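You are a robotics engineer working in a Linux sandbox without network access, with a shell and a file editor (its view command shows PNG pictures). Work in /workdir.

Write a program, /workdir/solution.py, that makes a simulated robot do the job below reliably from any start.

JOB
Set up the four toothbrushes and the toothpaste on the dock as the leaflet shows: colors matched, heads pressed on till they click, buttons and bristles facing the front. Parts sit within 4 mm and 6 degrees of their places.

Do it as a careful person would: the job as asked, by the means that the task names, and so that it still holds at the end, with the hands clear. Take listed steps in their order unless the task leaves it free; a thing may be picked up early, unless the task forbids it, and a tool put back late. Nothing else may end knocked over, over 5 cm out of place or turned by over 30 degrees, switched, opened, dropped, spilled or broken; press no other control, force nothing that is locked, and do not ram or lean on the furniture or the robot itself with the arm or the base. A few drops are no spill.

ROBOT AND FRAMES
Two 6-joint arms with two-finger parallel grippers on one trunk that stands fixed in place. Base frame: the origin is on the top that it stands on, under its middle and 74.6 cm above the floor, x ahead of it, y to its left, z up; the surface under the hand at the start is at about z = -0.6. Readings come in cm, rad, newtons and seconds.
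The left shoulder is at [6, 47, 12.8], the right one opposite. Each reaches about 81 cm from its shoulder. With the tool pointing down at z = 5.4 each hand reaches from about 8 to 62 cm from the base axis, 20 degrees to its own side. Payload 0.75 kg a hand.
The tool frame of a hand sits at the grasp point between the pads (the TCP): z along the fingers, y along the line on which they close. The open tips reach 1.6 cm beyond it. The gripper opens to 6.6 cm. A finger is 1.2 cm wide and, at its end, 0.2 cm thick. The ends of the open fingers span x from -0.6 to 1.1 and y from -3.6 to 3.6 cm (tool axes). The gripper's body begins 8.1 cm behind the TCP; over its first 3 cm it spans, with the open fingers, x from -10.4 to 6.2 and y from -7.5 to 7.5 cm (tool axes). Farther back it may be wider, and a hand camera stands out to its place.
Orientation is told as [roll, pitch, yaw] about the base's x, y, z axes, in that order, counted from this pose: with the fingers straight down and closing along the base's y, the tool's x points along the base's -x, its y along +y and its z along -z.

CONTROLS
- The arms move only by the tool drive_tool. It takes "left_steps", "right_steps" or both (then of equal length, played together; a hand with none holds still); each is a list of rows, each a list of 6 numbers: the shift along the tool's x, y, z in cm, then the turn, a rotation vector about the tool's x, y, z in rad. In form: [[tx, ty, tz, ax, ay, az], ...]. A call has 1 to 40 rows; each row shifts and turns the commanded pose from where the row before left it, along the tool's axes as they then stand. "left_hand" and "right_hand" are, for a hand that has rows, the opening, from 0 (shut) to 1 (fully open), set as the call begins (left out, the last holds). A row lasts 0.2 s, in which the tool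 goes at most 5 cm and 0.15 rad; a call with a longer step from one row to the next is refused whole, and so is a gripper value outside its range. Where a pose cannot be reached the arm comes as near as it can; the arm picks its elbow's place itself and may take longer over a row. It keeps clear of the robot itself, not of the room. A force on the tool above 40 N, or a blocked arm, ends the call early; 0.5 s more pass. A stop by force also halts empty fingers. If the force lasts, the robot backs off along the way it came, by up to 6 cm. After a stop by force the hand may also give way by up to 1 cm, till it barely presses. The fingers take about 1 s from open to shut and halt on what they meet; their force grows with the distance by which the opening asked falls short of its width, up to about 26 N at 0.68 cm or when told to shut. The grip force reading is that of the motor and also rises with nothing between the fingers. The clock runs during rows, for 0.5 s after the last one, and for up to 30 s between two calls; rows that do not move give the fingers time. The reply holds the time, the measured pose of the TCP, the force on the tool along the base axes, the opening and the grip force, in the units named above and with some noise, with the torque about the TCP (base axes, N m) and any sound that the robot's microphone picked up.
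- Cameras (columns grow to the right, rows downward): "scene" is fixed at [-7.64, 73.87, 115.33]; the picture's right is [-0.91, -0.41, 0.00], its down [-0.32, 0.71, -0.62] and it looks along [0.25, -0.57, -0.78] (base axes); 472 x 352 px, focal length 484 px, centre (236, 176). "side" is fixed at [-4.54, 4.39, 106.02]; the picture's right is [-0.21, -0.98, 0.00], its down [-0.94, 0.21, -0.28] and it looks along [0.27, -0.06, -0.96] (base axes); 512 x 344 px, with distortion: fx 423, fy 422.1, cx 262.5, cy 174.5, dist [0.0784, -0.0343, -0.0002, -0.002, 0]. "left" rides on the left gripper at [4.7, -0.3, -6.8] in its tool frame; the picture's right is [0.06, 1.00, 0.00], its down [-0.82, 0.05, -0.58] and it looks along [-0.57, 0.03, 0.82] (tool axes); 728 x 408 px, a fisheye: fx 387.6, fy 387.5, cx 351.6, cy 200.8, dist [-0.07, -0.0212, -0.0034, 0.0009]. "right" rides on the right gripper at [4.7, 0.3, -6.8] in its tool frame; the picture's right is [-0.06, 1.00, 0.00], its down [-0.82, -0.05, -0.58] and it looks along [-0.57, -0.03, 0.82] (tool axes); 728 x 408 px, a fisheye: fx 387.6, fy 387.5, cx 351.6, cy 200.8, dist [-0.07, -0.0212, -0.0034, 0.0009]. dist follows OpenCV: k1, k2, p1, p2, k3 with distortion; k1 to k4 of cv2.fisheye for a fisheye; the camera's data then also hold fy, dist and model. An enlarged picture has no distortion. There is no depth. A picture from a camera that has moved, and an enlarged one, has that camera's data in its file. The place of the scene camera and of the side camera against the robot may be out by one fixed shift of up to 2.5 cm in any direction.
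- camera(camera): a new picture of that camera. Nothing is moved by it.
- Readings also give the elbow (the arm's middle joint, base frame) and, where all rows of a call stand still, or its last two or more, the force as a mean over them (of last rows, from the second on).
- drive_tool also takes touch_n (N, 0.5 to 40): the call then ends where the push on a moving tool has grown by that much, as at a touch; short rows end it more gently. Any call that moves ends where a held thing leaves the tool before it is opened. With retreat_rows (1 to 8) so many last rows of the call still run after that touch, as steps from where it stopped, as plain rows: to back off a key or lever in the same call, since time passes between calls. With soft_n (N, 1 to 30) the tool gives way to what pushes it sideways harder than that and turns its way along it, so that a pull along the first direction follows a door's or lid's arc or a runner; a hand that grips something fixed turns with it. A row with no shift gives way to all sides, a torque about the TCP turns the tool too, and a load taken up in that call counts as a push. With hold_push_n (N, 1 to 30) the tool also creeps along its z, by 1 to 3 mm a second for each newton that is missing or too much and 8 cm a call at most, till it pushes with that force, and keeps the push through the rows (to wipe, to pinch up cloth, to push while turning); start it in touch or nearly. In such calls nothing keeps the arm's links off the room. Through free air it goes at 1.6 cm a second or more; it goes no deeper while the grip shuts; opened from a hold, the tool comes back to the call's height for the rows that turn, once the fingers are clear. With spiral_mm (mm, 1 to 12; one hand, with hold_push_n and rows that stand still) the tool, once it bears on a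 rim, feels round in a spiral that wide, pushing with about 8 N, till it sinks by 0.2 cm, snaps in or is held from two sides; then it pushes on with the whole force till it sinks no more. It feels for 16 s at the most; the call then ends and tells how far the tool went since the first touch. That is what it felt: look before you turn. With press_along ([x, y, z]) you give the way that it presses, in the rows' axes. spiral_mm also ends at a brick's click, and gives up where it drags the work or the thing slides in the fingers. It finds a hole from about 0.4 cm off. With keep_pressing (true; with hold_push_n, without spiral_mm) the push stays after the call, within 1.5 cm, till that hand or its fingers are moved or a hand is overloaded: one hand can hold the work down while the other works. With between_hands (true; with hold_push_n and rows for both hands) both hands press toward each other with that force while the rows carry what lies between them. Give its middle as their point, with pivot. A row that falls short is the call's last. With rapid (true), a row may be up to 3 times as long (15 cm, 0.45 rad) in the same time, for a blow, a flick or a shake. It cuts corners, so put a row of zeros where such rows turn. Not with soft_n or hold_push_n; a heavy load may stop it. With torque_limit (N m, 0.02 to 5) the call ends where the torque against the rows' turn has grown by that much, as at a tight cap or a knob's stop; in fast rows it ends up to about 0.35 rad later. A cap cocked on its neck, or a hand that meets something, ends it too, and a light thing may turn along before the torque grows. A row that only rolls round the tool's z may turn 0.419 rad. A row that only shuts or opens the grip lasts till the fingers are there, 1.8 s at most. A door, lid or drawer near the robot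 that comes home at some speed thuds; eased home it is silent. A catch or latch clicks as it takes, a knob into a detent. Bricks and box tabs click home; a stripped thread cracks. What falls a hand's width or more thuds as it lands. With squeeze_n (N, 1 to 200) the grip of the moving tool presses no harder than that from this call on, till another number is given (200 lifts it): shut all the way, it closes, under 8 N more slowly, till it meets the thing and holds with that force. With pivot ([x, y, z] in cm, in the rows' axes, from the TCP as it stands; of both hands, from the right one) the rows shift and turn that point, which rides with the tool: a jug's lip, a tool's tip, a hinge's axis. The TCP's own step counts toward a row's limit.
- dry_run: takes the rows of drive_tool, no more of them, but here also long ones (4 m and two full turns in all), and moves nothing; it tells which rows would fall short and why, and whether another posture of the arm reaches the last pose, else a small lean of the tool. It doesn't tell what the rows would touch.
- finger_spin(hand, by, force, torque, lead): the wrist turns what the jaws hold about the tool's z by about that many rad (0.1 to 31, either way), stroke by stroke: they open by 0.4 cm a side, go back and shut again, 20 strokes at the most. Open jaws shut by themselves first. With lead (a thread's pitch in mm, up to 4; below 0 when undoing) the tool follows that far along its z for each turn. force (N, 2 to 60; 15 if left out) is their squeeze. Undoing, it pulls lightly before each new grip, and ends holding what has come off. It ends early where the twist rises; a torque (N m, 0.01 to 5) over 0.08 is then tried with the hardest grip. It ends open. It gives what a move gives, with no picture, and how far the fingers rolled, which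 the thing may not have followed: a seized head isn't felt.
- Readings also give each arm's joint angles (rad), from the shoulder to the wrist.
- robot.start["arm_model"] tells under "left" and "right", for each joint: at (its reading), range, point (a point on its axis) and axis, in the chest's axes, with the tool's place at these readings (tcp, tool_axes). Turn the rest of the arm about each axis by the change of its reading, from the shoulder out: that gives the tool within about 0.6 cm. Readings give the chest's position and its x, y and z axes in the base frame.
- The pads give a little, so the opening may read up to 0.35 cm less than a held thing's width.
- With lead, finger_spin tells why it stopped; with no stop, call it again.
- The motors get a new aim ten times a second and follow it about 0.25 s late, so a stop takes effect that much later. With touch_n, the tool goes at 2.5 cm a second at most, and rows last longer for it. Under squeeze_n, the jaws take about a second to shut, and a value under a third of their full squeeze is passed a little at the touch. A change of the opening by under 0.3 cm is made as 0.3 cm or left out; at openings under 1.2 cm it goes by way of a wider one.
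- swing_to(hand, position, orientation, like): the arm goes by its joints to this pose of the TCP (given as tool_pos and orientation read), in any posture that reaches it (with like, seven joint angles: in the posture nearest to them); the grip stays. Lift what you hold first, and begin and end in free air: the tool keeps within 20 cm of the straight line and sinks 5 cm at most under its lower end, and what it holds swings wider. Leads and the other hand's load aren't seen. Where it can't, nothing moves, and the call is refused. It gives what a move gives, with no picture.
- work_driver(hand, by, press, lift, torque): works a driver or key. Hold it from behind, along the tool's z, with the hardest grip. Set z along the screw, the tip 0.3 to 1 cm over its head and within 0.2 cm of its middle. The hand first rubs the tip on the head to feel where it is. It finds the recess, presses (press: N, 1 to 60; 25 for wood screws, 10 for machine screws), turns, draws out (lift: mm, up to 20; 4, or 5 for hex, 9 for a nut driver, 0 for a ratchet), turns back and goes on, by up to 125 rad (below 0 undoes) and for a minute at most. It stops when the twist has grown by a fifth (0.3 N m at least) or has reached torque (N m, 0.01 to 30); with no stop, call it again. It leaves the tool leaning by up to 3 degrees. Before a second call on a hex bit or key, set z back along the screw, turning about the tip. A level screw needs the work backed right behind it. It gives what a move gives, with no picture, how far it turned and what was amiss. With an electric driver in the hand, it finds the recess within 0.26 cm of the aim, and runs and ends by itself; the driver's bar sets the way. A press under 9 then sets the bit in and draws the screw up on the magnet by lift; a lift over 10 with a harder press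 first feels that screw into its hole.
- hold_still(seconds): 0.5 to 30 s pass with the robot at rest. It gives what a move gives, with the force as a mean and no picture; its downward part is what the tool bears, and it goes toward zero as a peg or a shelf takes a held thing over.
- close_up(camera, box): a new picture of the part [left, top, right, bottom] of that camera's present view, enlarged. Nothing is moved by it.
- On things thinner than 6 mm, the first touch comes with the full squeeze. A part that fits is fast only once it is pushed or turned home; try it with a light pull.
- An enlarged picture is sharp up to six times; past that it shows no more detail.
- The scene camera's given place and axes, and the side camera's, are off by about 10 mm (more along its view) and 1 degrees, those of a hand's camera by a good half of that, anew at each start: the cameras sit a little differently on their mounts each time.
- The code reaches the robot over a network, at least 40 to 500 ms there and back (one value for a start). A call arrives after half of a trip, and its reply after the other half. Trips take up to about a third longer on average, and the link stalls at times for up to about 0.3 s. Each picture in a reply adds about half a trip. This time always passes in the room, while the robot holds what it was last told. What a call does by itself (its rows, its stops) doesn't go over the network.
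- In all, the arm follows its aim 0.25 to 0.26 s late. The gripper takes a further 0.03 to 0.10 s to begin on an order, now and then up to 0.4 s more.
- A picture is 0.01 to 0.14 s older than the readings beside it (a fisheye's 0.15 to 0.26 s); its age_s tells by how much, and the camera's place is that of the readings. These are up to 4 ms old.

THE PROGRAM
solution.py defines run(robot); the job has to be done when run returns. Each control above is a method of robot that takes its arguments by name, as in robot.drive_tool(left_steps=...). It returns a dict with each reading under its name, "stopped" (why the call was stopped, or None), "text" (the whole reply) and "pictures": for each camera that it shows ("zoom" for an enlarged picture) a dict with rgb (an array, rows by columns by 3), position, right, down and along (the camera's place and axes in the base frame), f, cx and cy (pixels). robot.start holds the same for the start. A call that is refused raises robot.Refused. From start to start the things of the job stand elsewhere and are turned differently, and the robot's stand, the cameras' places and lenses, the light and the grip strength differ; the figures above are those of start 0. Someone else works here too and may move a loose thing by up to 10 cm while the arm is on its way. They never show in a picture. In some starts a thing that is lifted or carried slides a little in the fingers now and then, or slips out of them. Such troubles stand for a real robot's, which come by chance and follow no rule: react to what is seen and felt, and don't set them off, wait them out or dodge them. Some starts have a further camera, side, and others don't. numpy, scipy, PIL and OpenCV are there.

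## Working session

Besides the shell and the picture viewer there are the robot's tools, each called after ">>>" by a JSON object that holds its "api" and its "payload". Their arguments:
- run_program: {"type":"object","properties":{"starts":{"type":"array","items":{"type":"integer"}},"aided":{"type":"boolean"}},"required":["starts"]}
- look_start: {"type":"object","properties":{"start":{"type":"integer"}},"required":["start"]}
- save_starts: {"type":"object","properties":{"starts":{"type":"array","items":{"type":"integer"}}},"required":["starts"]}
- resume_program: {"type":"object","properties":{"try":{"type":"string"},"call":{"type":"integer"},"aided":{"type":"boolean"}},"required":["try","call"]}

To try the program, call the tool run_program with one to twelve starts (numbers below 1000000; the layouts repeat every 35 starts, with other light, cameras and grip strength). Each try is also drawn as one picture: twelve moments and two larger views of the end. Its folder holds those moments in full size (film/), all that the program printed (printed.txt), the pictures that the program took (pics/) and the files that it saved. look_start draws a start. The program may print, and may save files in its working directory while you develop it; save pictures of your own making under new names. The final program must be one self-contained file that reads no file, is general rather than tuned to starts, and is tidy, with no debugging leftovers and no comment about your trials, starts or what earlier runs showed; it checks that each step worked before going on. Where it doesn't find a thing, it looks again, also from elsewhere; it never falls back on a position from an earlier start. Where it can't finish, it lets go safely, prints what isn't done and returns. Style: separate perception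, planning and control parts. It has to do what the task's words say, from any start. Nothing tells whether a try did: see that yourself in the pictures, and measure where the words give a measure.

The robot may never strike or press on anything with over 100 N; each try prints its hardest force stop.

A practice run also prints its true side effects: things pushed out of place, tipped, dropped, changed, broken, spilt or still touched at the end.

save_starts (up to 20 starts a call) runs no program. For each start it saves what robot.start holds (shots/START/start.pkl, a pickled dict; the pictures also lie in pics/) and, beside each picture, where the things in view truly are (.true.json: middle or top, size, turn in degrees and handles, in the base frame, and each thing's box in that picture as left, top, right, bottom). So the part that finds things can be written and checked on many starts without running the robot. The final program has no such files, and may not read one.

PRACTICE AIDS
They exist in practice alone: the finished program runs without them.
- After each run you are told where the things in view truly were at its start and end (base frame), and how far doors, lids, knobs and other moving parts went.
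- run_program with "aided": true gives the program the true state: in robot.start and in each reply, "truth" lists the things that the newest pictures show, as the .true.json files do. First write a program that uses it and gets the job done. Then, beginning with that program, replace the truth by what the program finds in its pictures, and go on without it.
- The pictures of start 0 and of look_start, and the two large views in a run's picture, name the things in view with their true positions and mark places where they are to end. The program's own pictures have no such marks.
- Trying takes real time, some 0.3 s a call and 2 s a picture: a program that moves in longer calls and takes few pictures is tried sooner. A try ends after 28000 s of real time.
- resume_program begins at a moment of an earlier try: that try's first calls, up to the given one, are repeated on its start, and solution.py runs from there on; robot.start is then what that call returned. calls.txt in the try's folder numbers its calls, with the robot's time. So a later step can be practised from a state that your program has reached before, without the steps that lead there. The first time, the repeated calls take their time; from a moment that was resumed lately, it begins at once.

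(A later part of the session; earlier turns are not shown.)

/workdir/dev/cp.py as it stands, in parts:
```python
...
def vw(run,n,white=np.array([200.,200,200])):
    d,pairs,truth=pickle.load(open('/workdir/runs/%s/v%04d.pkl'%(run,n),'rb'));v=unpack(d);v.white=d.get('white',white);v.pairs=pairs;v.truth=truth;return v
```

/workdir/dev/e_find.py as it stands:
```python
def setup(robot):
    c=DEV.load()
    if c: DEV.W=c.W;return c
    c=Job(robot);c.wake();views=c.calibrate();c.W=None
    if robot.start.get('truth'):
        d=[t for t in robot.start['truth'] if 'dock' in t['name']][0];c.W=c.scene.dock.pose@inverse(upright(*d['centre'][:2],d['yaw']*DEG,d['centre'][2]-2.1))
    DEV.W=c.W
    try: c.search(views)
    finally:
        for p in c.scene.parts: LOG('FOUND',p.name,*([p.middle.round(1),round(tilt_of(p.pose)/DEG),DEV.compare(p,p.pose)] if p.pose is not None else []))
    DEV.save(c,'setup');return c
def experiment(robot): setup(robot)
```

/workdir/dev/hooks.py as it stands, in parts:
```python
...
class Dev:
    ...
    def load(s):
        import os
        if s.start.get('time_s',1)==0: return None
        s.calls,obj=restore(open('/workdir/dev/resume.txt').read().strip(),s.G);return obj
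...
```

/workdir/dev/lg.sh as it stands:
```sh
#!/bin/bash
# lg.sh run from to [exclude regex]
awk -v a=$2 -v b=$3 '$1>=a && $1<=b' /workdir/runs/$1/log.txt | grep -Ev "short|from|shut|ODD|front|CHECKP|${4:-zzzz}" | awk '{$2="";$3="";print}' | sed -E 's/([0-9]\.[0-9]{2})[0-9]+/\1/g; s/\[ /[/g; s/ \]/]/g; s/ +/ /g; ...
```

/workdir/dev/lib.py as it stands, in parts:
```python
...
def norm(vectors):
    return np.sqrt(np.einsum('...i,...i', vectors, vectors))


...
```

```bash
cd /workdir; cat dev/e_drop.py 2>/dev/null | head -80; ls dev; for r in 23 27; do echo == $r; grep -n -E "DROP|SETBACK" runs/042_start$r/log.txt | cut -c1-170 | head -20; done
```

```text
exec(open('/workdir/dev/e_find.py').read())
def experiment(robot):
    c=setup(robot);R=np.random.default_rng(int(abs(c.scene.dock.pose[0,3])*1000))
    todo=[p for ps,n in zip(c.scene.steps,eval(open('/workdir/dev/drops.txt').read())) for p in R.permutation(ps)[:int(n+R.random())]]
    pick=Job.pick
    def pick2(self,part):
        arm,route=pick(self,part)
        if part in todo:
            todo.remove(part);arm.slide(up(R.uniform(3,12))@arm.tool@turn(1,R.uniform(-.1,.2)))
            way=unit((part.goal-arm.tool)[:3,3]*LEVEL)*R.uniform(.3,1.2)+.6*UPWARD
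            LOG('FORCED DROP',part.name);DEV.setbacks-=1
            with suppress(Setback): arm.send([shift(way*i)@arm.aim for i in range(1,6)],**{arm.side+'_hand':min(1,(arm.width+1.5)/6.6)})
            arm.grip(0);raise Setback('dropped '+part.name[:9])
        return arm,route
    Job.pick=pick2
    c.do_all();c.withdraw();LOG('END',[p.name for p in c.scene.parts if not p.done]);print('END')
__pycache__
body.pkl
build.py
c4.pkl
c4.py
c5.py
c6.pkl
c6.py
cal.pkl
cal1.py
cal2.py
cal3.py
calib.pkl
cover_map.py
cp.py
drops.txt
e_all.py
e_cover.py
e_drop.py
e_dry.py
e_find.py
e_fr.py
e_fr2.py
e_h.py
e_hook.py
e_step.py
e_survey.py
e_x.py
ed.py
ends.py
fin.py
flip.py
flip2.py
g_dock.py
g_fing.py
g_hand.py
g_handle.py
g_head.py
g_parts.py
gates.py
geo.py
give.py
heights.py
holds.py
hooks.py
k0.py
layouts.py
leaf10.pkl
leaf5.pkl
lg.sh
lib.py
limit.txt
m0.py
m1.py
m2.py
m3.py
mock.py
mock_all.py
mont.py
moved.py
resume.txt
skews.py
steps.txt
sv.py
t.py
t2.py
t3.py
topdown.py
tr.py
track.py
tufts.py
why.py
whyt.py
== 23
299: 325  816.7    84 FORCED DROP pink handle
301: 327  820.1    85 SETBACK dropped pink hand
561: 515 1211.6   105 FORCED DROP pink ring
563: 517 1214.8   105 SETBACK dropped pink ring
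== 27
316: 264  495.5    46 FORCED DROP orange handle
318: 266  498.6    46 SETBACK dropped orange ha
503: 400  711.5    65 FORCED DROP blue ring
505: 402  714.4    65 SETBACK dropped blue ring
```

```bash
cd /workdir; cat dev/hooks.py dev/cp.py dev/mont.py; sed -n 550,600p runs/042_start23/log.txt | cut -c1-170; ls runs/042_start23 | head -20; ls runs/042_start23 | wc -l
```

```text
"""development hooks: logging and saving of views"""
import sys,pickle,time,traceback,numpy as np,cv2
np.set_printoptions(precision=3,suppress=True,linewidth=200)
class Dev:
    def __init__(s,robot,G):
        s.f=open('log.txt','a');s.G=G;s.n=0;s.line_up=True;s.setbacks=0;s.limit=eval(open('/workdir/dev/limit.txt').read());s.odd=None;s.t=0;s.truth=robot.start.get('truth');s.calls=0;s.robot=robot;s.start=robot.start;s.Refused=robot.Refused
        G['LOG']=s.log;G['SHOW']=s.show;G['DEV']=s
    def __getattr__(s,name):
        def call(**k):
            s.calls+=1;r=getattr(s.robot,name)(**k);s.t=r.get('time_s',s.t);s.truth=r.get('truth',s.truth);s.last=r
            odd=[l for l in r['text'].split('\n') if l.strip() and not l.startswith(('stops so far','time_s','left_','right_','chest ','right joints','left joints'))]
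            if odd and odd!=getattr(s,'odd',None) and name!='close_up' or 'ound' in r['text'] and name=='close_up' and 'round' not in r['text']: s.log('ODD',name,odd)
            if s.t>s.limit[0] or s.setbacks>s.limit[1]: s.limit=(9e9,9e9);raise SystemError('dev limit')
            return r
        return call
    def log(s,*a):
        s.setbacks+=a[0]=='SETBACK'
        print('%4d %6.1f %5.0f'%(s.calls,s.t,time.process_time()),*[round(float(x),3) if isinstance(x,(float,np.floating)) else x for x in a],file=s.f,flush=True)
    def show(s,tag,view,*pairs):
        same=getattr(s,'shown',None) is view if 'shown' in vars(s) else False
        im=s.im=s.im if same else view.rgb[...,::-1].copy();s.shown=view
        for (shape,pose),col in zip(pairs,[(0,255,0),(0,0,255),(255,255,0),(0,255,255)]*9):
            if pose is None: continue
            e,_=s.G['visible_edges'](view,shape,pose,())
            for u in view.project(s.G['apply'](pose,e[:,:3])): cv2.circle(im,tuple(int(a) for a in np.round(u*8)),10,col,-1,cv2.LINE_AA,3)
        cv2.drawContours(im,cv2.findContours(view.free,cv2.RETR_LIST,cv2.CHAIN_APPROX_SIMPLE)[0],-1,(255,0,255),1)
        cv2.imwrite('v%04d_%s.jpg'%(s.calls,tag.replace(' ','_')),im)
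        pickle.dump((s.pack(view),[(a.name,b) for a,b in pairs],s.truth),open('v%04d.pkl'%s.calls,'wb'))
    def pack(s,v): return dict(rgb=cv2.imencode('.png',v.rgb)[1],free=cv2.imencode('.png',v.free)[1],f=v.f,centre=v.centre,pose=v.pose,q=getattr(v,'q',None),side=getattr(v,'side',None),white=v.white)
    def save(s,obj,tag=''):
        """checkpoint: pickle with shapes, robot and classes by name"""
        G=s.G;names={id(v):k for k,v in G.items() if isinstance(v,G['Shape']) or (isinstance(v,type) and v.__module__==G['Shape'].__module__)}
        class P(pickle.Pickler):
            def persistent_id(p,o):
                if o is s: return 'DEV'
                if id(o) in names: return names[id(o)]
                if isinstance(o,np.ndarray) and o.dtype==np.uint8 and o.size>1e5: return ('im',cv2.imencode('.jpg' if o.ndim==3 else '.png',o,[cv2.IMWRITE_JPEG_QUALITY,98] if o.ndim==3 else [])[1].tobytes())
        with open('cp%04d.pkl'%s.calls,'wb') as f: P(f).dump((s.calls,obj))
        s.log('CHECKPOINT',tag)
    def load(s):
        import os
        if s.start.get('time_s',1)==0: return None
        s.calls,obj=restore(open('/workdir/dev/resume.txt').read().strip(),s.G);return obj
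def restore(path,G):
    class U(pickle.Unpickler):
        def persistent_load(u,k): return G.get(k) if isinstance(k,str) else cv2.imdecode(np.frombuffer(k[1],np.uint8),-1)
    return U(open(path,'rb')).load()
def compare(s,thing,pose):
    """truth minus estimate, for aided runs"""
    G=s.G
    if not s.truth or vars(s).get('W') is None: return ''
    key={'head':'brush head','cover':'head cover'}.get(thing.shape.name,thing.shape.name)
    m=(pose@G['up'](thing.shape.height/2))[:3,3];T=[(G['apply'](s.W,np.array([t['centre']]))[0]-m,t) for t in s.truth if key in t['name']]
    T=[a for a in T if G['norm'](a[0])<2]
    if not T: return ''
    d,t=T[0];return '| T %s tilt %s'%(d.round(2),t['tilt'])+(' dyaw %.1f'%np.degrees(G['wrap'](np.radians(t['yaw'])+G['yaw_of'](s.W)-G['yaw_of'](pose))) if t['tilt']<10 and key in('brush head','handle','dock') else '')
Dev.compare=compare
"""load a checkpoint and views of a run offline"""
from sv import *
import hooks
def cp(path):
    G=vars(lib);G['DEV']=None
    return hooks.restore('/workdir/runs/'+path,G)[1]
def vw(run,n,white=np.array([200.,200,200])):
    d,pairs,truth=pickle.load(open('/workdir/runs/%s/v%04d.pkl'%(run,n),'rb'));v=unpack(d);v.white=d.get('white',white);v.pairs=pairs;v.truth=truth;return v
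import cv2,numpy as np,sys
def mont(ims,cols,scale=1,labels=None):
    ims=[cv2.resize(i,None,fx=scale,fy=scale,interpolation=cv2.INTER_CUBIC if scale>1 else cv2.INTER_AREA) for i in ims]
    h=max(i.shape[0] for i in ims);w=max(i.shape[1] for i in ims)
    rows=(len(ims)+cols-1)//cols
    o=np.zeros((rows*h,cols*w,3),np.uint8)
    for k,i in enumerate(ims):
        if i.ndim==2: i=cv2.cvtColor(i,cv2.COLOR_GRAY2BGR)
        i=i.copy()
        if labels: cv2.putText(i,str(labels[k]),(3,15),0,0.5,(0,255,255),1)
        o[k//cols*h:k//cols*h+i.shape[0],k%cols*w:k%cols*w+i.shape[1]]=i
    return o
if __name__=='__main__':
    out,cols,scale=sys.argv[1],int(sys.argv[2]),float(sys.argv[3])
    fs=sys.argv[4:]
    cv2.imwrite(out,mont([cv2.imread(f) for f in fs],cols,scale,['/'.join(f.replace('/pics','').split('/')[-2:]) for f in fs]))
 506 1194.0   104   refit wood tray 0.854 0.859 [ 0.01  -0.066  0.059] tilt 0.1 
 507 1194.0   104   refit pink ring 0.728 1.0 [-0.118 -0.327  0.317] tilt 0.4 | T [ 0.01 -0.03 -0.14] tilt 0
 507 1194.0   104 PICK pink ring 0.403 right 1 pitch 59.827 [ 36.724 -23.384   3.363] [ 0.405  0.397  1.835  0.546  1.17  -2.125]
 509 1201.0   104     short right 1 [ 3  0 -1 -2  0  2] [-1  1 -1  1 -1 -1] [-0.02  0.07  0.  ]
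 510 1201.0   104   refit pink ring 0.657 1.0 [-0.021  0.065  0.01 ] tilt 0.3 | T [ 0.04 -0.1  -0.15] tilt 0
 511 1204.4   104     short right 0.3 [ 6 -1  2 -3 -6  8] [ 1  1  1  1 -1  1] [-0.07  0.15 -0.07]
 511 1204.4   104   at [ 0.105  0.04  -0.138  0.    -0.005 -0.002]
 512 1205.8   104   shut 2.45 33.3
 513 1208.1   104     short right 0.3 [ 0  1 -4  0  2  4] [ 1 -1 -1 -1  1  1] [0.07 0.03 0.07]
 514 1208.1   105   hold 0.723 0.801 2.45 [-0.037 -0.038  0.013  0.005 -0.006 -0.002] | T [ 0.02 -0.09 -0.18] tilt 0
 515 1211.6   105     short right 0.5 [ 0 -1 -1 -2  2  4] [ 1 -1 -1 -1  1  1] [ 0.01 -0.03  0.08]
 515 1211.6   105 FORCED DROP pink ring
 516 1213.4   105 ODD drive_tool ['heard: thud']
 517 1214.8   105 SETBACK dropped pink ring
 518 1217.8   105     short right 1 [ 0  1 -8 -5  6  6] [-1  1 -1 -1  1  1] [ 0.03 -0.07  0.18]
 521 1220.4   105   guess ring False 0.628 0.321 1.0 None [ 36.366 -23.878   0.298]
 522 1220.4   105   guess ring False 0.545 0.343 0.619 None [ 40.703 -30.192  -0.472]
 523 1224.8   106     short right 1 [ 2  1  0 -2 -1  0] [-1 -1  1 -1 -1  1] [ 0.04  0.05 -0.03]
 525 1224.8   106   guess ring False 0.76 0.433 1.0 None [ 36.623 -24.093   1.755]
 526 1224.8   106   guess ring False 0.538 0.177 1.0 None [ 37.4   -41.02   -0.393]
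 527 1229.7   106     short right 1 [ 2 -3  0  1 -3  5] [-1 -1  1  1  1  1] [-0.01  0.07  0.07]
 529 1229.7   106   guess ring False 0.764 0.399 1.0 None [ 36.663 -23.813   1.593]
 530 1229.7   107   guess ring False 0.547 0.189 1.0 None [ 42.148 -24.419   0.786]
 531 1234.3   107     short right 1 [ 2  0 -1 -2 -1  1] [ 1 -1  1  1 -1 -1] [0.01 0.04 0.02]
 533 1234.3   107   guess ring False 0.643 0.343 0.749 None [ 36.783 -23.928   1.491]
 534 1234.3   107   guess ring False 0.572 0.298 0.596 None [ 42.335 -24.807  -0.132]
 535 1239.2   107     short right 1 [ 3  1  3  1 -1  9] [-1 -1 -1 -1  1 -1] [-0.    0.09 -0.09]
 537 1239.2   108   guess ring False 0.706 0.466 1.0 None [ 36.634 -23.787   1.704]
 538 1239.2   108   guess ring False 0.563 0.218 1.0 None [ 38.998 -35.465   1.872]
 539 1239.2   108   guess ring False 0.55 0.24 1.0 None [ 38.075 -40.246   0.364]
 540 1245.3   108     short right 1 [-2 -4  5  4 -5  2] [ 1  1 -1  1 -1 -1] [-0.04 -0.01  0.04]
 542 1249.2   109     short right 1 [ 5 -3  2 -2  1  6] [ 1 -1  1 -1  1 -1] [-0.1  -0.02  0.01]
 544 1254.0   109     short right 1 [ 0 -2  8 -3 -8 -3] [-1  1 -1  1  1  1] [ 0.03 -0.03 -0.14]
 546 1257.9   110     short right 1 [-1  2  4 -1  0  0] [-1 -1  1 -1 -1 -1] [-0.04 -0.04 -0.18]
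 548 1262.8   110     short right 1.0 [ 0  0  0 -5  1  6] [ 1 -1  1  1 -1  1] [-0.03 -0.1  -0.01]
 549 1266.7   110     short left 1 [-4 -1  2  2  1 -3] [-1  1 -1  1 -1 -1] [-0.13 -0.04 -0.01]
 552 1272.5   110     short left 1 [-2  5  1 -1 -1  2] [-1 -1  1 -1  1  1] [-0.06 -0.06 -0.22]
 554 1276.8   111     short left 1 [-1 -4  2  0 -4 -5] [ 1 -1  1  1  1  1] [-0.03 -0.03  0.06]
 556 1281.5   111     short left 1.0 [-7 -3  1  2  1 -4] [ 1 -1  1  1 -1 -1] [-0.11 -0.09  0.01]
 557 1285.4   111     short right 1 [ 4 -5  4 -2  0  4] [-1  1  1  1  1  1] [-0.11  0.09 -0.03]
 559 1290.1   112     short right 1.0 [-4  1  4  2  0 -5] [ 1 -1 -1 -1 -1 -1] [ 0.02 -0.02 -0.16]
 560 1294.4   112     short left 1 [-4  3  0  4  0 -6] [-1  1  1 -1 -1  1] [-0.04 -0.03 -0.1 ]
 562 1299.5   112     short left 1.0 [ 0 -5  5 -1 -4  1] [ 1 -1 -1  1  1 -1] [-0.06 -0.02 -0.04]
 563 1302.3   112     short right 1 [ 0 -1  6  4 -5  5] [ 1  1 -1  1 -1  1] [-0.03  0.05 -0.1 ]
 565 1306.9   113     short right 1 [ 2  1 -4 -1  2  5] [ 1  1 -1  1  1  1] [-0.06  0.07  0.07]
 567 1313.3   113     short right 1 [ 6  2 -3 -5  0  5] [ 1 -1  1  1  1  1] [-0.04  0.05 -0.  ]
 569 1319.4   114     short right 1.0 [12  3 -2 -7  3 18] [-1 -1 -1 -1 -1 -1] [ 0.03  0.1  -0.01]
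 570 1323.4   114     short left 1 [-10  -4   1   4  -7 -12] [-1  1  1 -1  1  1] [-0.05 -0.07  0.01]
 572 1327.4   114     short left 1 [-4 -4  4  3  0 -1] [ 1  1 -1  1 -1 -1] [-0.15  0.01  0.04]
 574 1331.5   115     short left 1.0 [-4 -1 -1  1  0 -2] [ 1 -1  1 -1  1 -1] [-0.01 -0.06  0.05]
 575 1334.3   115     short right 1 [ 0 -2  2 -1  3  2] [-1  1  1  1  1 -1] [-0.13  0.02 -0.  ]
calls.txt
cp0271.pkl
cp0309.pkl
cp0380.pkl
cp0413.pkl
cp0446.pkl
cp0474.pkl
cp0503.pkl
film
film.png
log.txt
pics
printed.txt
solution.py
v0046.pkl
v0046_search.jpg
v0047.pkl
v0047_guess_ring_0.39.jpg
v0048.pkl
v0048_guess_head_0.26.jpg
702
```

```bash
cd /workdir; ls runs/042_start27/v04[0-3]*guess_ring* | head -12; python3 dev/mont.py view/a.png 4 0.6 runs/042_start23/v0507*.jpg runs/042_start23/v0525*.jpg runs/042_start23/v0529*.jpg runs/042_start23/v0537*.jpg $(ls runs/042_start27/v04[0-3]*guess_ring* | head -8)
```

```text
runs/042_start27/v0406_guess_ring_0.28.jpg
runs/042_start27/v0407_guess_ring_0.24.jpg
runs/042_start27/v0410_guess_ring_0.23.jpg
runs/042_start27/v0415_guess_ring_0.27.jpg
```

View /workdir/view/a.png

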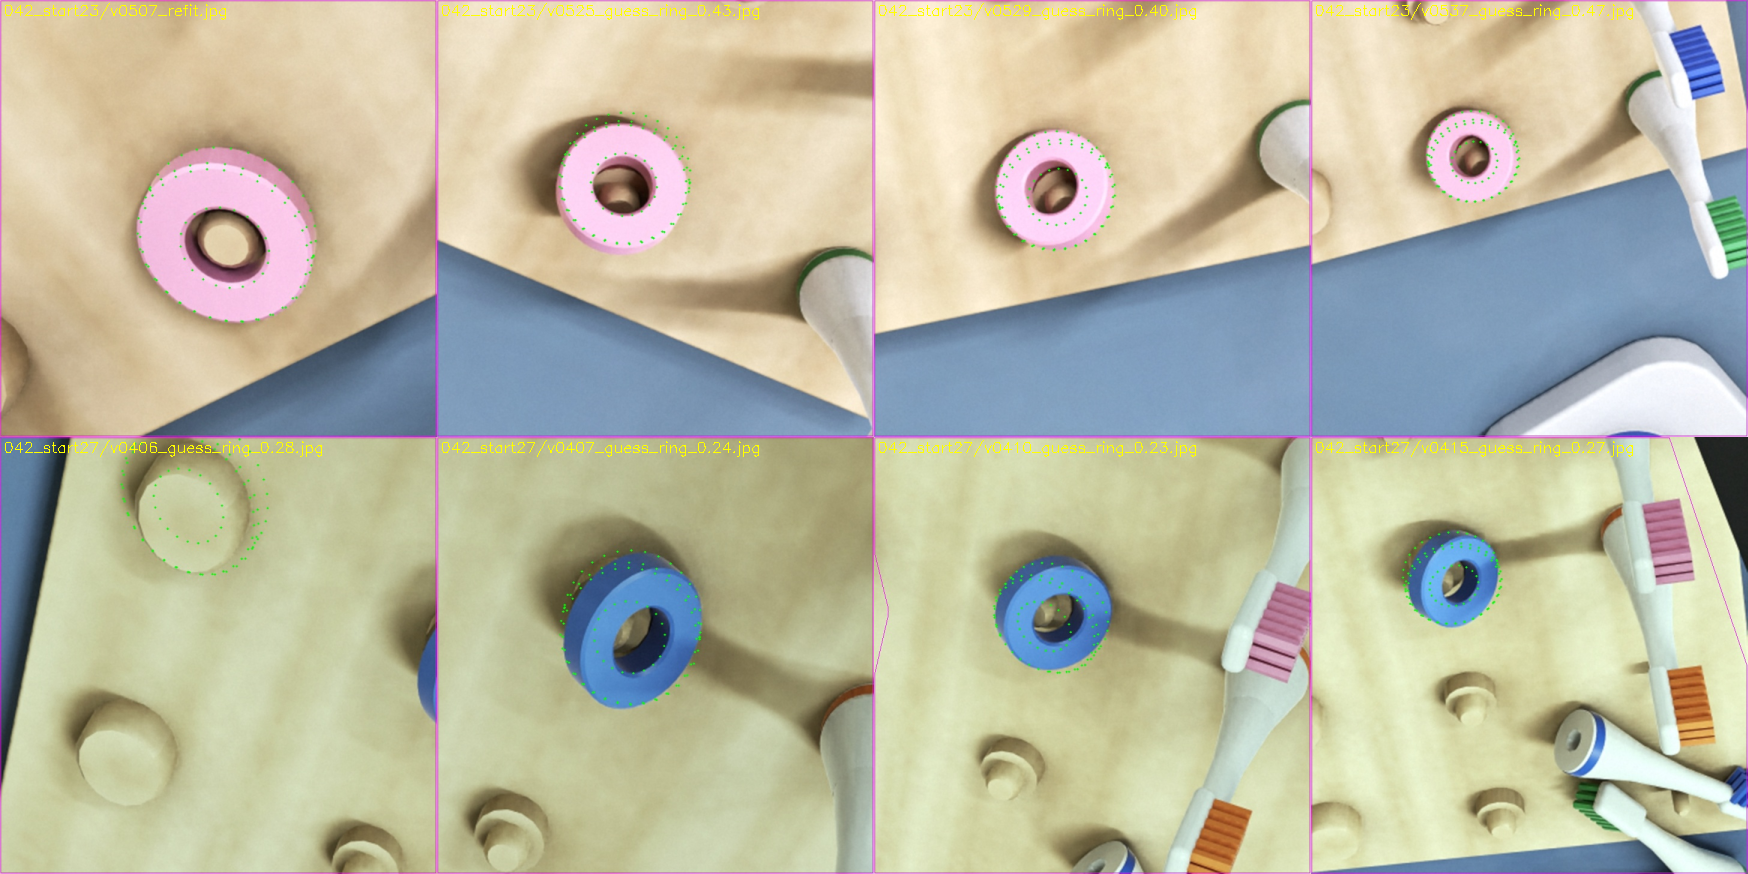

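```bash
cd /workdir/dev; cat sv.py; cat > t.py <<'E'
from cp import *
for run,ns in (('042_start23',(507,525,529)),('042_start27',(407,410,415))):
    for n in ns:
        v=vw(run,n)
        print(run,n,[(t['name'],np.round(t['centre'],1).tolist(),t['tilt']) for t in v.truth if t['tilt']>3 and 'leaf' not in t['name']])
E
python3 t.py; cat ../src/30_fit.py; bash lg.sh 042_start27 260 300 | head -30
```

```text
import sys; sys.path.insert(0,'/workdir/dev')
import lib,pickle,time,glob
from lib import *
from mont import mont
np.set_printoptions(precision=2,suppress=True,linewidth=180)
def unpack(d):
    v=View.__new__(View);v.rgb=cv2.imdecode(d['rgb'],-1);v.free=cv2.imdecode(d['free'],-1);v.f=d['f'];v.centre=d['centre'];v.size=np.array(v.rgb.shape[1::-1]);v.place(d['pose']);v.q=d.get('q');v.side=d.get('side');return v
def load(run):
    D=pickle.load(open(run+'/survey.pkl','rb'));V=[unpack(d) for d in D['views']]
    sc=Scene({'left':[6,47],'right':[6,-47]});sc.dock.pose=D['dock'];T=D['truth']
    if T:
        t=T[0];W=D['dock']@inverse(upright(*t['centre'][:2],t['yaw']*DEG,t['centre'][2]-2.1))
        for t in T: t['c']=apply(W,np.array([t['centre']]))[0]
    return V,sc,T
def draw(v,shape,pose,im=None,col=(0,255,0),screens=()):
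    im=v.rgb[...,::-1].copy() if im is None else im
    s,_=visible_edges(v,shape,pose,screens)
    for u in v.project(apply(pose,s[:,:3])): cv2.circle(im,tuple(int(a) for a in np.round(u*8)),6,col,-1,cv2.LINE_AA,3)
    return im
def stack(ims):
    w=max(i.shape[1] for i in ims);return np.vstack([np.pad(i,((0,3),(0,w-i.shape[1]),(0,0))) for i in ims])
import tr
def loadfull(no):
    run='/workdir/runs/019_start%d'%no;V,sc,T=load(run);tr.fill(vars(lib),sc,T);sc.leaflet.pose,sc.tray.pose=pickle.load(open(run+'/fix.pkl','rb'))
    for s in SIDES:
        c=[]
        for v in V[:20]:
            if v.side==s: p=apply(sc.dock.pose,DOCK.probes[:,:2].reshape(-1,3));u=v.project(p[v.shows(p)]).astype(int);c+=list(v.rgb[u[:,1],u[:,0]])
        for v in V:
            if v.side==s: v.white=np.median(c,0)
    return V,sc,T
042_start23 507 [('brush head', [28.9, -35.9, 0.7], 94)]
042_start23 525 [('marker ring', [36.5, -23.9, 1.1], 42), ('brush head', [28.9, -35.9, 0.7], 94)]
042_start23 529 [('marker ring', [36.5, -23.9, 1.1], 42), ('brush head', [28.9, -35.9, 0.7], 94)]
042_start27 407 [('marker ring', [37.9, -33.1, 1.3], 41), ('brush head', [30.5, -24.7, 0.9], 94)]
042_start27 410 [('marker ring', [37.9, -33.1, 1.3], 41), ('brush head', [30.5, -24.7, 0.9], 94)]
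042_start27 415 [('marker ring', [37.9, -33.1, 1.3], 41), ('brush head', [30.5, -24.7, 0.9], 94)]
class Fit:
    """Where a shape was found: pose, its covariance, the share of its edges that were seen (score),
    and the share that could be seen at all (shown)."""

    def __init__(self, pose, cov, score, shown):
        self.pose, self.cov, self.score, self.shown = pose, cov, score, shown

    def good(self, shown):
        return self.score > 0.55 and self.shown > shown


NO_FIT = Fit(None, None, 0.0, 0.0)


def hidden(eye, points, screens):
    """Which points lie behind one of the screens, given as (shape, pose)."""
    result = np.zeros(len(points), bool)
    for shape, pose in screens:
        local = apply(inverse(pose), np.vstack([eye, points]))
        if (local.min(0) < shape.bounds[1]).all() and (local.max(0) > shape.bounds[0]).all():
            result |= shape.hides(local[0], local[1:], 0.03)
    return result


def visible_edges(view, shape, pose, screens):
    """Edge samples of a shape that a view can show, and the share that they are of its outline."""
    samples = shape.outline(apply(inverse(pose), view.eye[None])[0])
    points = apply(pose, samples[:, :3])
    seen = view.shows(points)
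    if seen.any():
        seen[seen] = ~hidden(view.eye, points[seen], screens)
    return samples[seen], samples[seen, 6].sum() / (samples[:, 6].sum() + 1e-9)


def edge_motion(view, pose, samples):
    """Pixels and picture normals of edge samples, and how a twist of the pose moves them along these."""
    relative = view.back @ pose
    points = apply(relative, samples[:, :3])
    tangents = samples[:, 3:6] @ relative[:3, :3].T
    flat = points[:, :2] / points[:, 2:]
    along = unit(tangents[:, :2] - flat * tangents[:, 2:])
    normals = np.stack([-along[:, 1], along[:, 0]], 1)
    pull = (np.c_[normals, -(normals * flat).sum(1)] * view.f / points[:, 2:]) @ relative[:3, :3]
    return flat * view.f + view.centre, normals, np.c_[pull, np.cross(samples[:, :3], pull)]


def align(motion, offsets, strengths, weights, pull, starts, width):
    """Slide edge samples onto picture edges from several starts; return the best step and its information.

    Steps are in units of the prior's deviations, and `pull` is where the prior's middle lies."""
    trust = 60 / max(weights.sum(), 40)
    squares = (motion[:, :, None] * motion[:, None, :]).reshape(len(motion), -1)
    steps = starts
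    for sigma in np.geomspace(max(width, 1.5), 1.2, 9 if width > 3 else 4):
        gaps = offsets - (steps @ motion.T).astype(np.float32)[..., None]
        shares = strengths * np.exp(gaps * gaps * np.float32(-0.5 / sigma ** 2))
        match = shares.max(2)
        shares *= (weights * trust / (shares.sum(2) + 0.25))[..., None] / sigma
        information = (shares.sum(2) @ squares).reshape(-1, 6, 6) + np.eye(6)
        steps = np.linalg.solve(information, ((shares * offsets).sum(2) @ motion + pull)[..., None])[..., 0]
    best = np.argmax(match @ weights / weights.sum() - 0.004 * ((steps - pull) ** 2).sum(1))
    return steps[best], information[best], match[best] @ weights / weights.sum()


def fit_shape(views, shape, pose, cov, screens=(), tries=40):
    """Fit a shape to the edges in the views, near a pose with the given covariance.

    `screens` lists (shape, pose) of things that may hide it."""
    views = [view.coarsened(shape.detail * norm(view.eye - apply(pose, shape.marks[:, :3]).mean(0))) for view in views]
    values, vectors = np.linalg.eigh(cov)
    root = vectors * np.sqrt(np.maximum(values, 1e-12))
    scatter = np.random.default_rng(0).normal(size=(tries, 6)) * 1.2
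    scatter[0] = 0
    gone = np.zeros(6)
    for scale, count in ((1, tries), (0.25, max(1, tries // 4)), (0, 1)):
        found, shown = [], 0
        for view in views:
            samples, share = visible_edges(view, shape, pose, screens)
            if len(samples) >= 8:
                pixels, normals, motion = edge_motion(view, pose, samples)
                motion = motion @ root
                reach = int(np.clip(2.8 * scale * np.percentile(norm(motion), 80), 6, 110))
                found.append((motion, *view.edges_across(pixels, normals, reach), samples[:, 6]))
                shown = max(shown, share)
        if not found:
            return Fit(pose, cov, 0.0, 0.0)
        motion, offsets, strengths, weights = (np.concatenate(column) for column in zip(*found))
        width = min(0.6 * scale * np.median(norm(motion)), 25)
        step, information, score = align(motion, offsets, strengths, weights, -gone, scale * scatter[:count], width)
        pose = pose @ from_twist(root @ step)
        gone += step
    return Fit(pose, root @ np.linalg.inv(information) @ root.T, score, shown)
260 at [-.03 -.00 -.11 -.00 .00 -.00]
263 hold .93 .48 2.78 [-.00 -.01 -.08 -.00 .00 .00] | T [.04 -. -.39] tilt 0 dyaw .5
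264 FORCED DROP orange handle
266 SETBACK dropped orange ha
270 guess handle False .91 .87 1.0 orange [25.94 27.52 .11]
273 confirm orange handle .86 .95 [-.12 -.00 .03] | T [-.02 -. -.14] tilt 0 dyaw -61.2
275 refit orange handle .87 1.0 [.07 .05 .02] tilt .2 | T [-.09 -.06 -.17] tilt 0 dyaw -61.2
276 refit orange handle .87 1.0 [-.00 -.00 .01] tilt .1 | T [-.08 -.06 -.18] tilt 0 dyaw -61.2
278 refit orange handle .87 .97 [.00 -.01 .05] tilt .1 | T [-.08 -.04 -.23] tilt 0 dyaw -1.2
278 fine -2.20 | T [-.08 -.04 -.23] tilt 0 dyaw 1.0
278 PICK orange handle .30 left 1 pitch 51.98 [25.82 27.37 7.17] [-1.10 .18 2.08 .47 1.39 -2.53]
281 refit orange handle .88 1.0 [-.01 -.02 .00] tilt .2 | T [-.05 -.04 -.24] tilt 0 dyaw 1.0
282 at [-.00 .03 -.07 -.00 .00 .]
285 hold .92 .49 2.78 [.00 -.01 -.08 -.00 .00 .00] | T [-.02 -. -.29] tilt 0 dyaw 1.7
285 PUT orange handle True .0 hold 6.23 52.13 [-.84 .43 1.63 -.76 1.08 1.72]
288 hold .84 .62 2.78 [-.00 .00 .04 . .00 -.] | T [-.02 .01 -.17] tilt 1 dyaw 1.5
288 seat .66 .41 [-.00 -.01 -.01] tilt .6 eye [10.09 7.44 12.03]
290 hold .89 .49 2.78 [-.01 -.00 .03 -.00 .00 .00] | T [-.02 .07 -.21] tilt 1 dyaw 1.7
292 hold .9 .55 2.78 [.00 -.00 -.03 .00 -. -.] | T [.04 -.03 -.25] tilt 1 dyaw .9
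292 seat .61 .33 [.00 -.04 .00] tilt .6 eye [4.72 7.41 12.55]
292 over [.04 -.05 .12] [-.13 .02 .]
294 hold .90 .55 2.78 [.00 .00 .00 -. -. .] | T [-.01 -.02 -.23] tilt 1 dyaw 1.0
294 seat .61 .34 [.01 .03 .00] tilt .6 eye [4.79 7.43 12.65]
294 over [.02 -.04 .05] [-.13 .02 .]
296 hold .87 .47 2.78 [.00 .00 .01 -.00 -.00 .00] | T [.01 -.01 -.19] tilt 1 dyaw 1.0
296 down 2.36 [-.02 .02 2.38] tilt .2 [1.4, .3, 2.9]
298 hold .87 .40 2.78 [.00 -. -.01 .00 -.00 -.00] | T [-. .05 -.2] tilt 1 dyaw 1.0
298 down .05 [-.05 -.05 .2] tilt .5 [1.5, .4, 5.1]
```

```bash
cd /workdir/dev; cat track.py; python3 track.py 042_start23 | head; python3 track.py 042_start27 | head;  python3 track.py 042_start22 | head -30
```

```text
"""changes of true yaw/pos of seated handles and heads over a run"""
import sys,glob,pickle,numpy as np
run='/workdir/runs/'+sys.argv[1];last={}
for f in sorted(glob.glob(run+'/v*.pkl')):
    T=pickle.load(open(f,'rb'))[2];d=[t for t in T if 'dock' in t['name']]
    if d: D=d[0]
    a=np.radians(D['yaw']);R=np.array([[np.cos(a),np.sin(a)],[-np.sin(a),np.cos(a)]])
    for t in T:
        p=R@(np.array(t['centre'])-D['centre'])[:2];z=round(t['centre'][2]-D['centre'][2]+2.1,1)
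        if abs(p[1])<1 and abs(p[0])<15 and t['name'] in('brush head','toothbrush handle') and z<(18.5 if 'head' in t['name'] else 9.1):
            k=(t['name'][-6:],int(round((p[0]+12.5)/6)));y=(t['yaw']-D['yaw']+180)%360-180
            if k not in last or abs(y-last[k])>1.5: print(f[-8:-4],k,y,z,end='; ');last[k]=y
print()
0303 ('handle', 0) 1.0 8.9; 0360 ('handle', 1) -76.0 8.9; 0377 ('handle', 1) 0.0 8.9; 0408 ('handle', 2) 1.0 8.9; 0441 ('handle', 3) 0.0 8.9; 
0160 ('handle', 0) 0.0 8.9; 0196 ('handle', 1) -2.0 8.9; 0212 ('handle', 1) 1.0 8.9; 0243 ('handle', 2) 0.0 8.9; 0298 ('handle', 3) 1.0 8.9; 
0131 ('handle', 3) 1.0 9.0; 0169 ('handle', 2) 0.0 9.0; 0203 ('handle', 1) -2.0 9.0; 0218 ('handle', 1) 0.0 8.9; 0287 ('handle', 0) 142.0 9.0; 0306 ('handle', 0) 0.0 8.9; 0517 ('h head', 0) -1.0 18.2; 0669 ('handle', 3) 3.0 8.9; 
```

```bash
cd /workdir/dev; cat > falls.py <<'E'
"""when did things change tilt / place (truth) in a run"""
import sys,glob,pickle,numpy as np
for r in sys.argv[1:]:
    run='/workdir/runs/'+r;last=[]
    print('==',r)
    for f in sorted(glob.glob(run+'/v*.pkl')):
        T=pickle.load(open(f,'rb'))[2]
        now=[(t['name'].split()[-1],np.round(t['centre'],1).tolist(),t['tilt']) for t in T if t['tilt']>20 and 'leaf' not in t['name'] and t['centre'][2]<3.5]
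        new=[n for n in now if not any(n[0]==l[0] and np.linalg.norm(np.subtract(n[1],l[1]))<0.5 for l in last)]
        if new: print(f[-8:-4],*new)
        last+=new
E
python3 falls.py 042_start23 042_start27 042_start22; bash lg.sh 042_start23 470 508 | grep -E "PICK|PUT|DONE|head" | head; bash lg.sh 042_start27 300 408 | grep -E "PICK|PUT|DONE|head" | head -20
```

```text
== 042_start23
0046 ('head', [28.9, -35.9, 0.7], 94)
0330 ('handle', [14.4, 15.6, 0.6], 90)
0520 ('ring', [36.5, -23.9, 1.1], 42)
== 042_start27
0046 ('head', [30.5, -24.7, 0.9], 94)
0405 ('ring', [37.9, -33.1, 1.3], 41)
== 042_start22
0046 ('head', [25.2, -50.1, 0.6], 94)
0241 ('handle', [29.8, 42.7, 1.3], 90)
0787 ('head', [39.9, 10.6, 1.3], 105)
474 DONE orange ring [-.03 .00 .01 -.00 .00 -2.61] None
477 refit pink head .91 1.0 [-.04 -.02 .09] tilt 96.1 | T [.13 -.05 -.03] tilt 94
477 refit orange head .88 1.0 [.07 -.05 -.05] tilt .2
478 PICK green ring .43 right 1 pitch 60.48 [32.40 -39.34 3.43] [-.08 .04 2.38 .67 .91 -2.10]
485 PUT green ring True -120.0 hold 1.02 60.25 [.97 .48 1.24 .10 .93 -.20]
503 DONE green ring [-.07 -.01 .02 -.00 .00 -2.09] None
506 refit blue head .87 1.0 [-.14 .00 -.02] tilt .0 | T [.06 -.05 .03] tilt 0 dyaw -104.6
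506 refit green head .86 1.0 [-.17 .11 -.01] tilt .2
507 PICK pink ring .40 right 1 pitch 59.82 [36.72 -23.38 3.36] [.40 .39 1.83 .54 1.17 -2.12]
303 DONE orange handle [-.05 .15 .16 -.00 -.00 .02] None
307 refit blue head .92 1.0 [.00 .06 -.02] tilt 95.1 | T [.03 -.08 -.02] tilt 94
307 refit green head .92 1.0 [-.06 .23 -.06] tilt 82.0
307 refit orange head .88 1.0 [.15 -.10 .00] tilt .2
308 PICK orange ring .46 right 1 pitch 59.65 [36.98 -27.68 3.28] [.33 .43 1.77 .43 1.32 -2.44]
315 PUT orange ring True 140.0 hold 1.10 60.32 [1.27 .40 1.36 -.34 .99 .83]
329 DONE orange ring [.04 .03 .01 -.00 -.00 2.44] None
332 refit pink head .68 .75 [-.16 .29 -.02] tilt .1 | T [.1 -.32 .13] tilt 0 dyaw -75.2
332 refit orange head .82 1.0 [-.02 -.10 .02] tilt .3
333 PICK green ring .48 right 1 pitch 59.97 [39.72 -38.34 3.32] [.04 .40 1.80 .39 1.34 -2.53]
340 PUT green ring True -120.0 hold 1.08 60.17 [.89 .38 1.39 .55 1.22 -1.38]
358 DONE green ring [.01 -.01 .01 -.00 . -2.09] None
361 refit blue head .93 1.0 [.01 .02 -.01] tilt 94.4 | T [.05 -.07 -.05] tilt 94
361 refit green head .91 1.0 [-.16 -.06 -.03] tilt 81.1
362 PICK pink ring .42 right 1 pitch 59.7 [35.59 -22.29 3.27] [.49 .49 1.66 .42 1.37 -2.43]
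369 PUT pink ring True -140.0 hold 1.15 60.35 [.79 .26 1.57 .56 1.22 -1.51]
388 DONE pink ring [-.07 -.04 .05 -.00 .00 -2.44] None
391 refit blue head .85 1.0 [-.05 .02 -.02] tilt 93.7 | T [.09 -.1 -.07] tilt 94
391 refit pink head .86 1.0 [-.09 -.24 -.02] tilt .0 | T [.18 -.08 .15] tilt 0 dyaw -75.2
391 refit orange head .81 1.0 [-.22 .16 .02] tilt .2
```

```bash
cd /workdir/dev; grep -n -E "PICK|PUT|SETBACK|FORCED|ODD|DONE" ../runs/042_start22/log.txt | awk -F: '{$1="";print}' | awk '$1>520' | sed -E 's/([0-9]\.[0-9]{2})[0-9]+/\1/g; s/ +/ /g' | cut -c1-200 | head -70
```

```text
 521 956.2 71 DONE blue head [-0.00 -0.00 0.00 -0.00 0.01 -0.00] None
 527 965.1 72 PICK pink head 4.21 right 1 pitch 67.32 [ 26.25 -49.68 1.95 ] [-0.48 -0.29 2.76 0.71 0.60 -1.66]
 533 979.2 72 ODD drive_tool ['stopped in row 1 (right hand) the force on the tool passed its limit at 56 N (the readings are from after the stop); the commanded pose is now the measured one']
 536 984.1 72 SETBACK the right arm was stopped stopped in row 1 (right hand) the force on the tool passed its limit at 56 N (the readings are from after the stop); the commanded pose is now the measu
 541 991.5 73 PICK green head 0.28 right 1 pitch 60.27 [ 28.55 -22.41 5.14] [ 0.51 0.10 2.18 0.69 0.95 -1.97]
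 548 1004.1 73 PUT green head True -0.0 hold 3.28 60.13 [ 0.85 0.47 1.13 0.52 1.33 -1.30]
 579 1058.1 75 ODD drive_tool ['heard snap']
 587 1069.6 76 DONE green head [ 0.00 0.02 0.02 -0.00 0.01 -0.03] None
 593 1078.9 77 PICK orange head 0.26 right 1 pitch 59.81 [ 28.30 -33.54 5.16] [ 0.14 -0.04 2.39 0.66 1.01 -2.16]
 598 1091.6 77 ODD drive_tool ['stopped in row 1 (right hand) the force on the tool passed its limit at 50 N (the readings are from after the stop); the commanded pose is now the measured one']
 601 1095.8 77 SETBACK the right arm was stopped stopped in row 1 (right hand) the force on the tool passed its limit at 50 N (the readings are from after the stop); the commanded pose is now the meas
 606 1100.3 78 PICK pink head 5.02 right 1 pitch 79.33 [ 25.82 -50.11 1.87] [-0.31 -0.27 2.68 0.30 0.64 -1.16]
 612 1114.5 78 ODD drive_tool ['stopped in row 1 (right hand) the force on the tool passed its limit at 58 N (the readings are from after the stop); the commanded pose is now the measured one']
 615 1118.5 78 SETBACK the right arm was stopped stopped in row 1 (right hand) the force on the tool passed its limit at 58 N (the readings are from after the stop); the commanded pose is now the meas
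 619 1123.0 79 PICK orange head 0.73 right 1 pitch 45.33 [ 27.85 -33.38 5.14 ] [ 1.05 -0.24 2.77 -1.32 0.70 2.19]
 626 1137.9 79 PUT orange head True -0.0 hold 3.28 45.31 [ 1.24 0.28 1.54 -0.77 1.21 1.50]
 665 1198.2 82 ODD drive_tool ['heard snap']
 675 1213.4 83 DONE orange head [-0.07 0.00 0.00 -0.00 0.00 0.00] None
 680 1219.8 84 PICK pink head 4.45 right 1 pitch 66.53 [ 26.15 -49.53 1.95] [-0.49 -0.30 2.76 0.74 0.61 -1.71]
 686 1235.2 84 ODD drive_tool ['stopped in row 1 (right hand) the force on the tool passed its limit at 54 N (the readings are from after the stop); the commanded pose is now the measured one']
 689 1239.2 84 SETBACK the right arm was stopped stopped in row 1 (right hand) the force on the tool passed its limit at 54 N (the readings are from after the stop); the commanded pose is now the meas
 694 1245.8 85 PICK pink head 4.78 right 1 pitch 77.14 [ 25.53 -49.81 1.89] [-0.34 -0.29 2.70 0.37 0.64 -1.27]
 700 1261.0 85 ODD drive_tool ['stopped in row 1 (right hand) the force on the tool passed its limit at 55 N (the readings are from after the stop); the commanded pose is now the measured one']
 703 1265.0 85 SETBACK the right arm was stopped stopped in row 1 (right hand) the force on the tool passed its limit at 55 N (the readings are from after the stop); the commanded pose is now the meas
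 708 1269.5 86 PICK pink head 4.27 right 1 pitch 69.05 [ 26.22 -49.45 1.94] [-0.45 -0.29 2.74 0.65 0.61 -1.60]
 713 1282.0 86 ODD drive_tool ['stopped in row 14 (right hand) the force on the tool passed its limit at 50 N (the readings are from after the stop); the commanded pose is now the measured one']
 716 1286.1 86 SETBACK the right arm was stopped stopped in row 14 (right hand) the force on the tool passed its limit at 50 N (the readings are from after the stop); the commanded pose is now the mea
 722 1294.0 87 PICK pink head 4.88 right 1 pitch 79.29 [ 25.66 -49.88 1.87] [-0.31 -0.28 2.68 0.31 0.65 -1.18]
 727 1303.6 88 ODD drive_tool ['stopped in row 1 (right hand) the force on the tool passed its limit at 49 N (the readings are from after the stop); the commanded pose is now the measured one']
 730 1307.6 88 SETBACK the right arm was stopped stopped in row 1 (right hand) the force on the tool passed its limit at 49 N (the readings are from after the stop); the commanded pose is now the meas
 735 1312.5 88 PICK pink head 4.53 right 1 pitch 67.5 [ 26.04 -49.25 1.95 ] [-0.47 -0.30 2.76 0.70 0.62 -1.69]
 741 1326.0 89 ODD drive_tool ['stopped in row 1 (right hand) the force on the tool passed its limit at 53 N (the readings are from after the stop); the commanded pose is now the measured one']
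 744 1330.1 89 SETBACK the right arm was stopped stopped in row 1 (right hand) the force on the tool passed its limit at 53 N (the readings are from after the stop); the commanded pose is now the meas
 749 1337.0 89 PICK pink head 4.83 right 1 pitch 77.18 [ 25.44 -49.54 1.89] [-0.33 -0.30 2.71 0.37 0.64 -1.29 ]
 756 1351.3 90 PUT pink head True -110.0 hold 3.43 flipped 9.32 [ 1.43 0.91 0.85 -1.36 1.61 -1.35]
 785 1407.7 93 ODD drive_tool ['heard thud']
```

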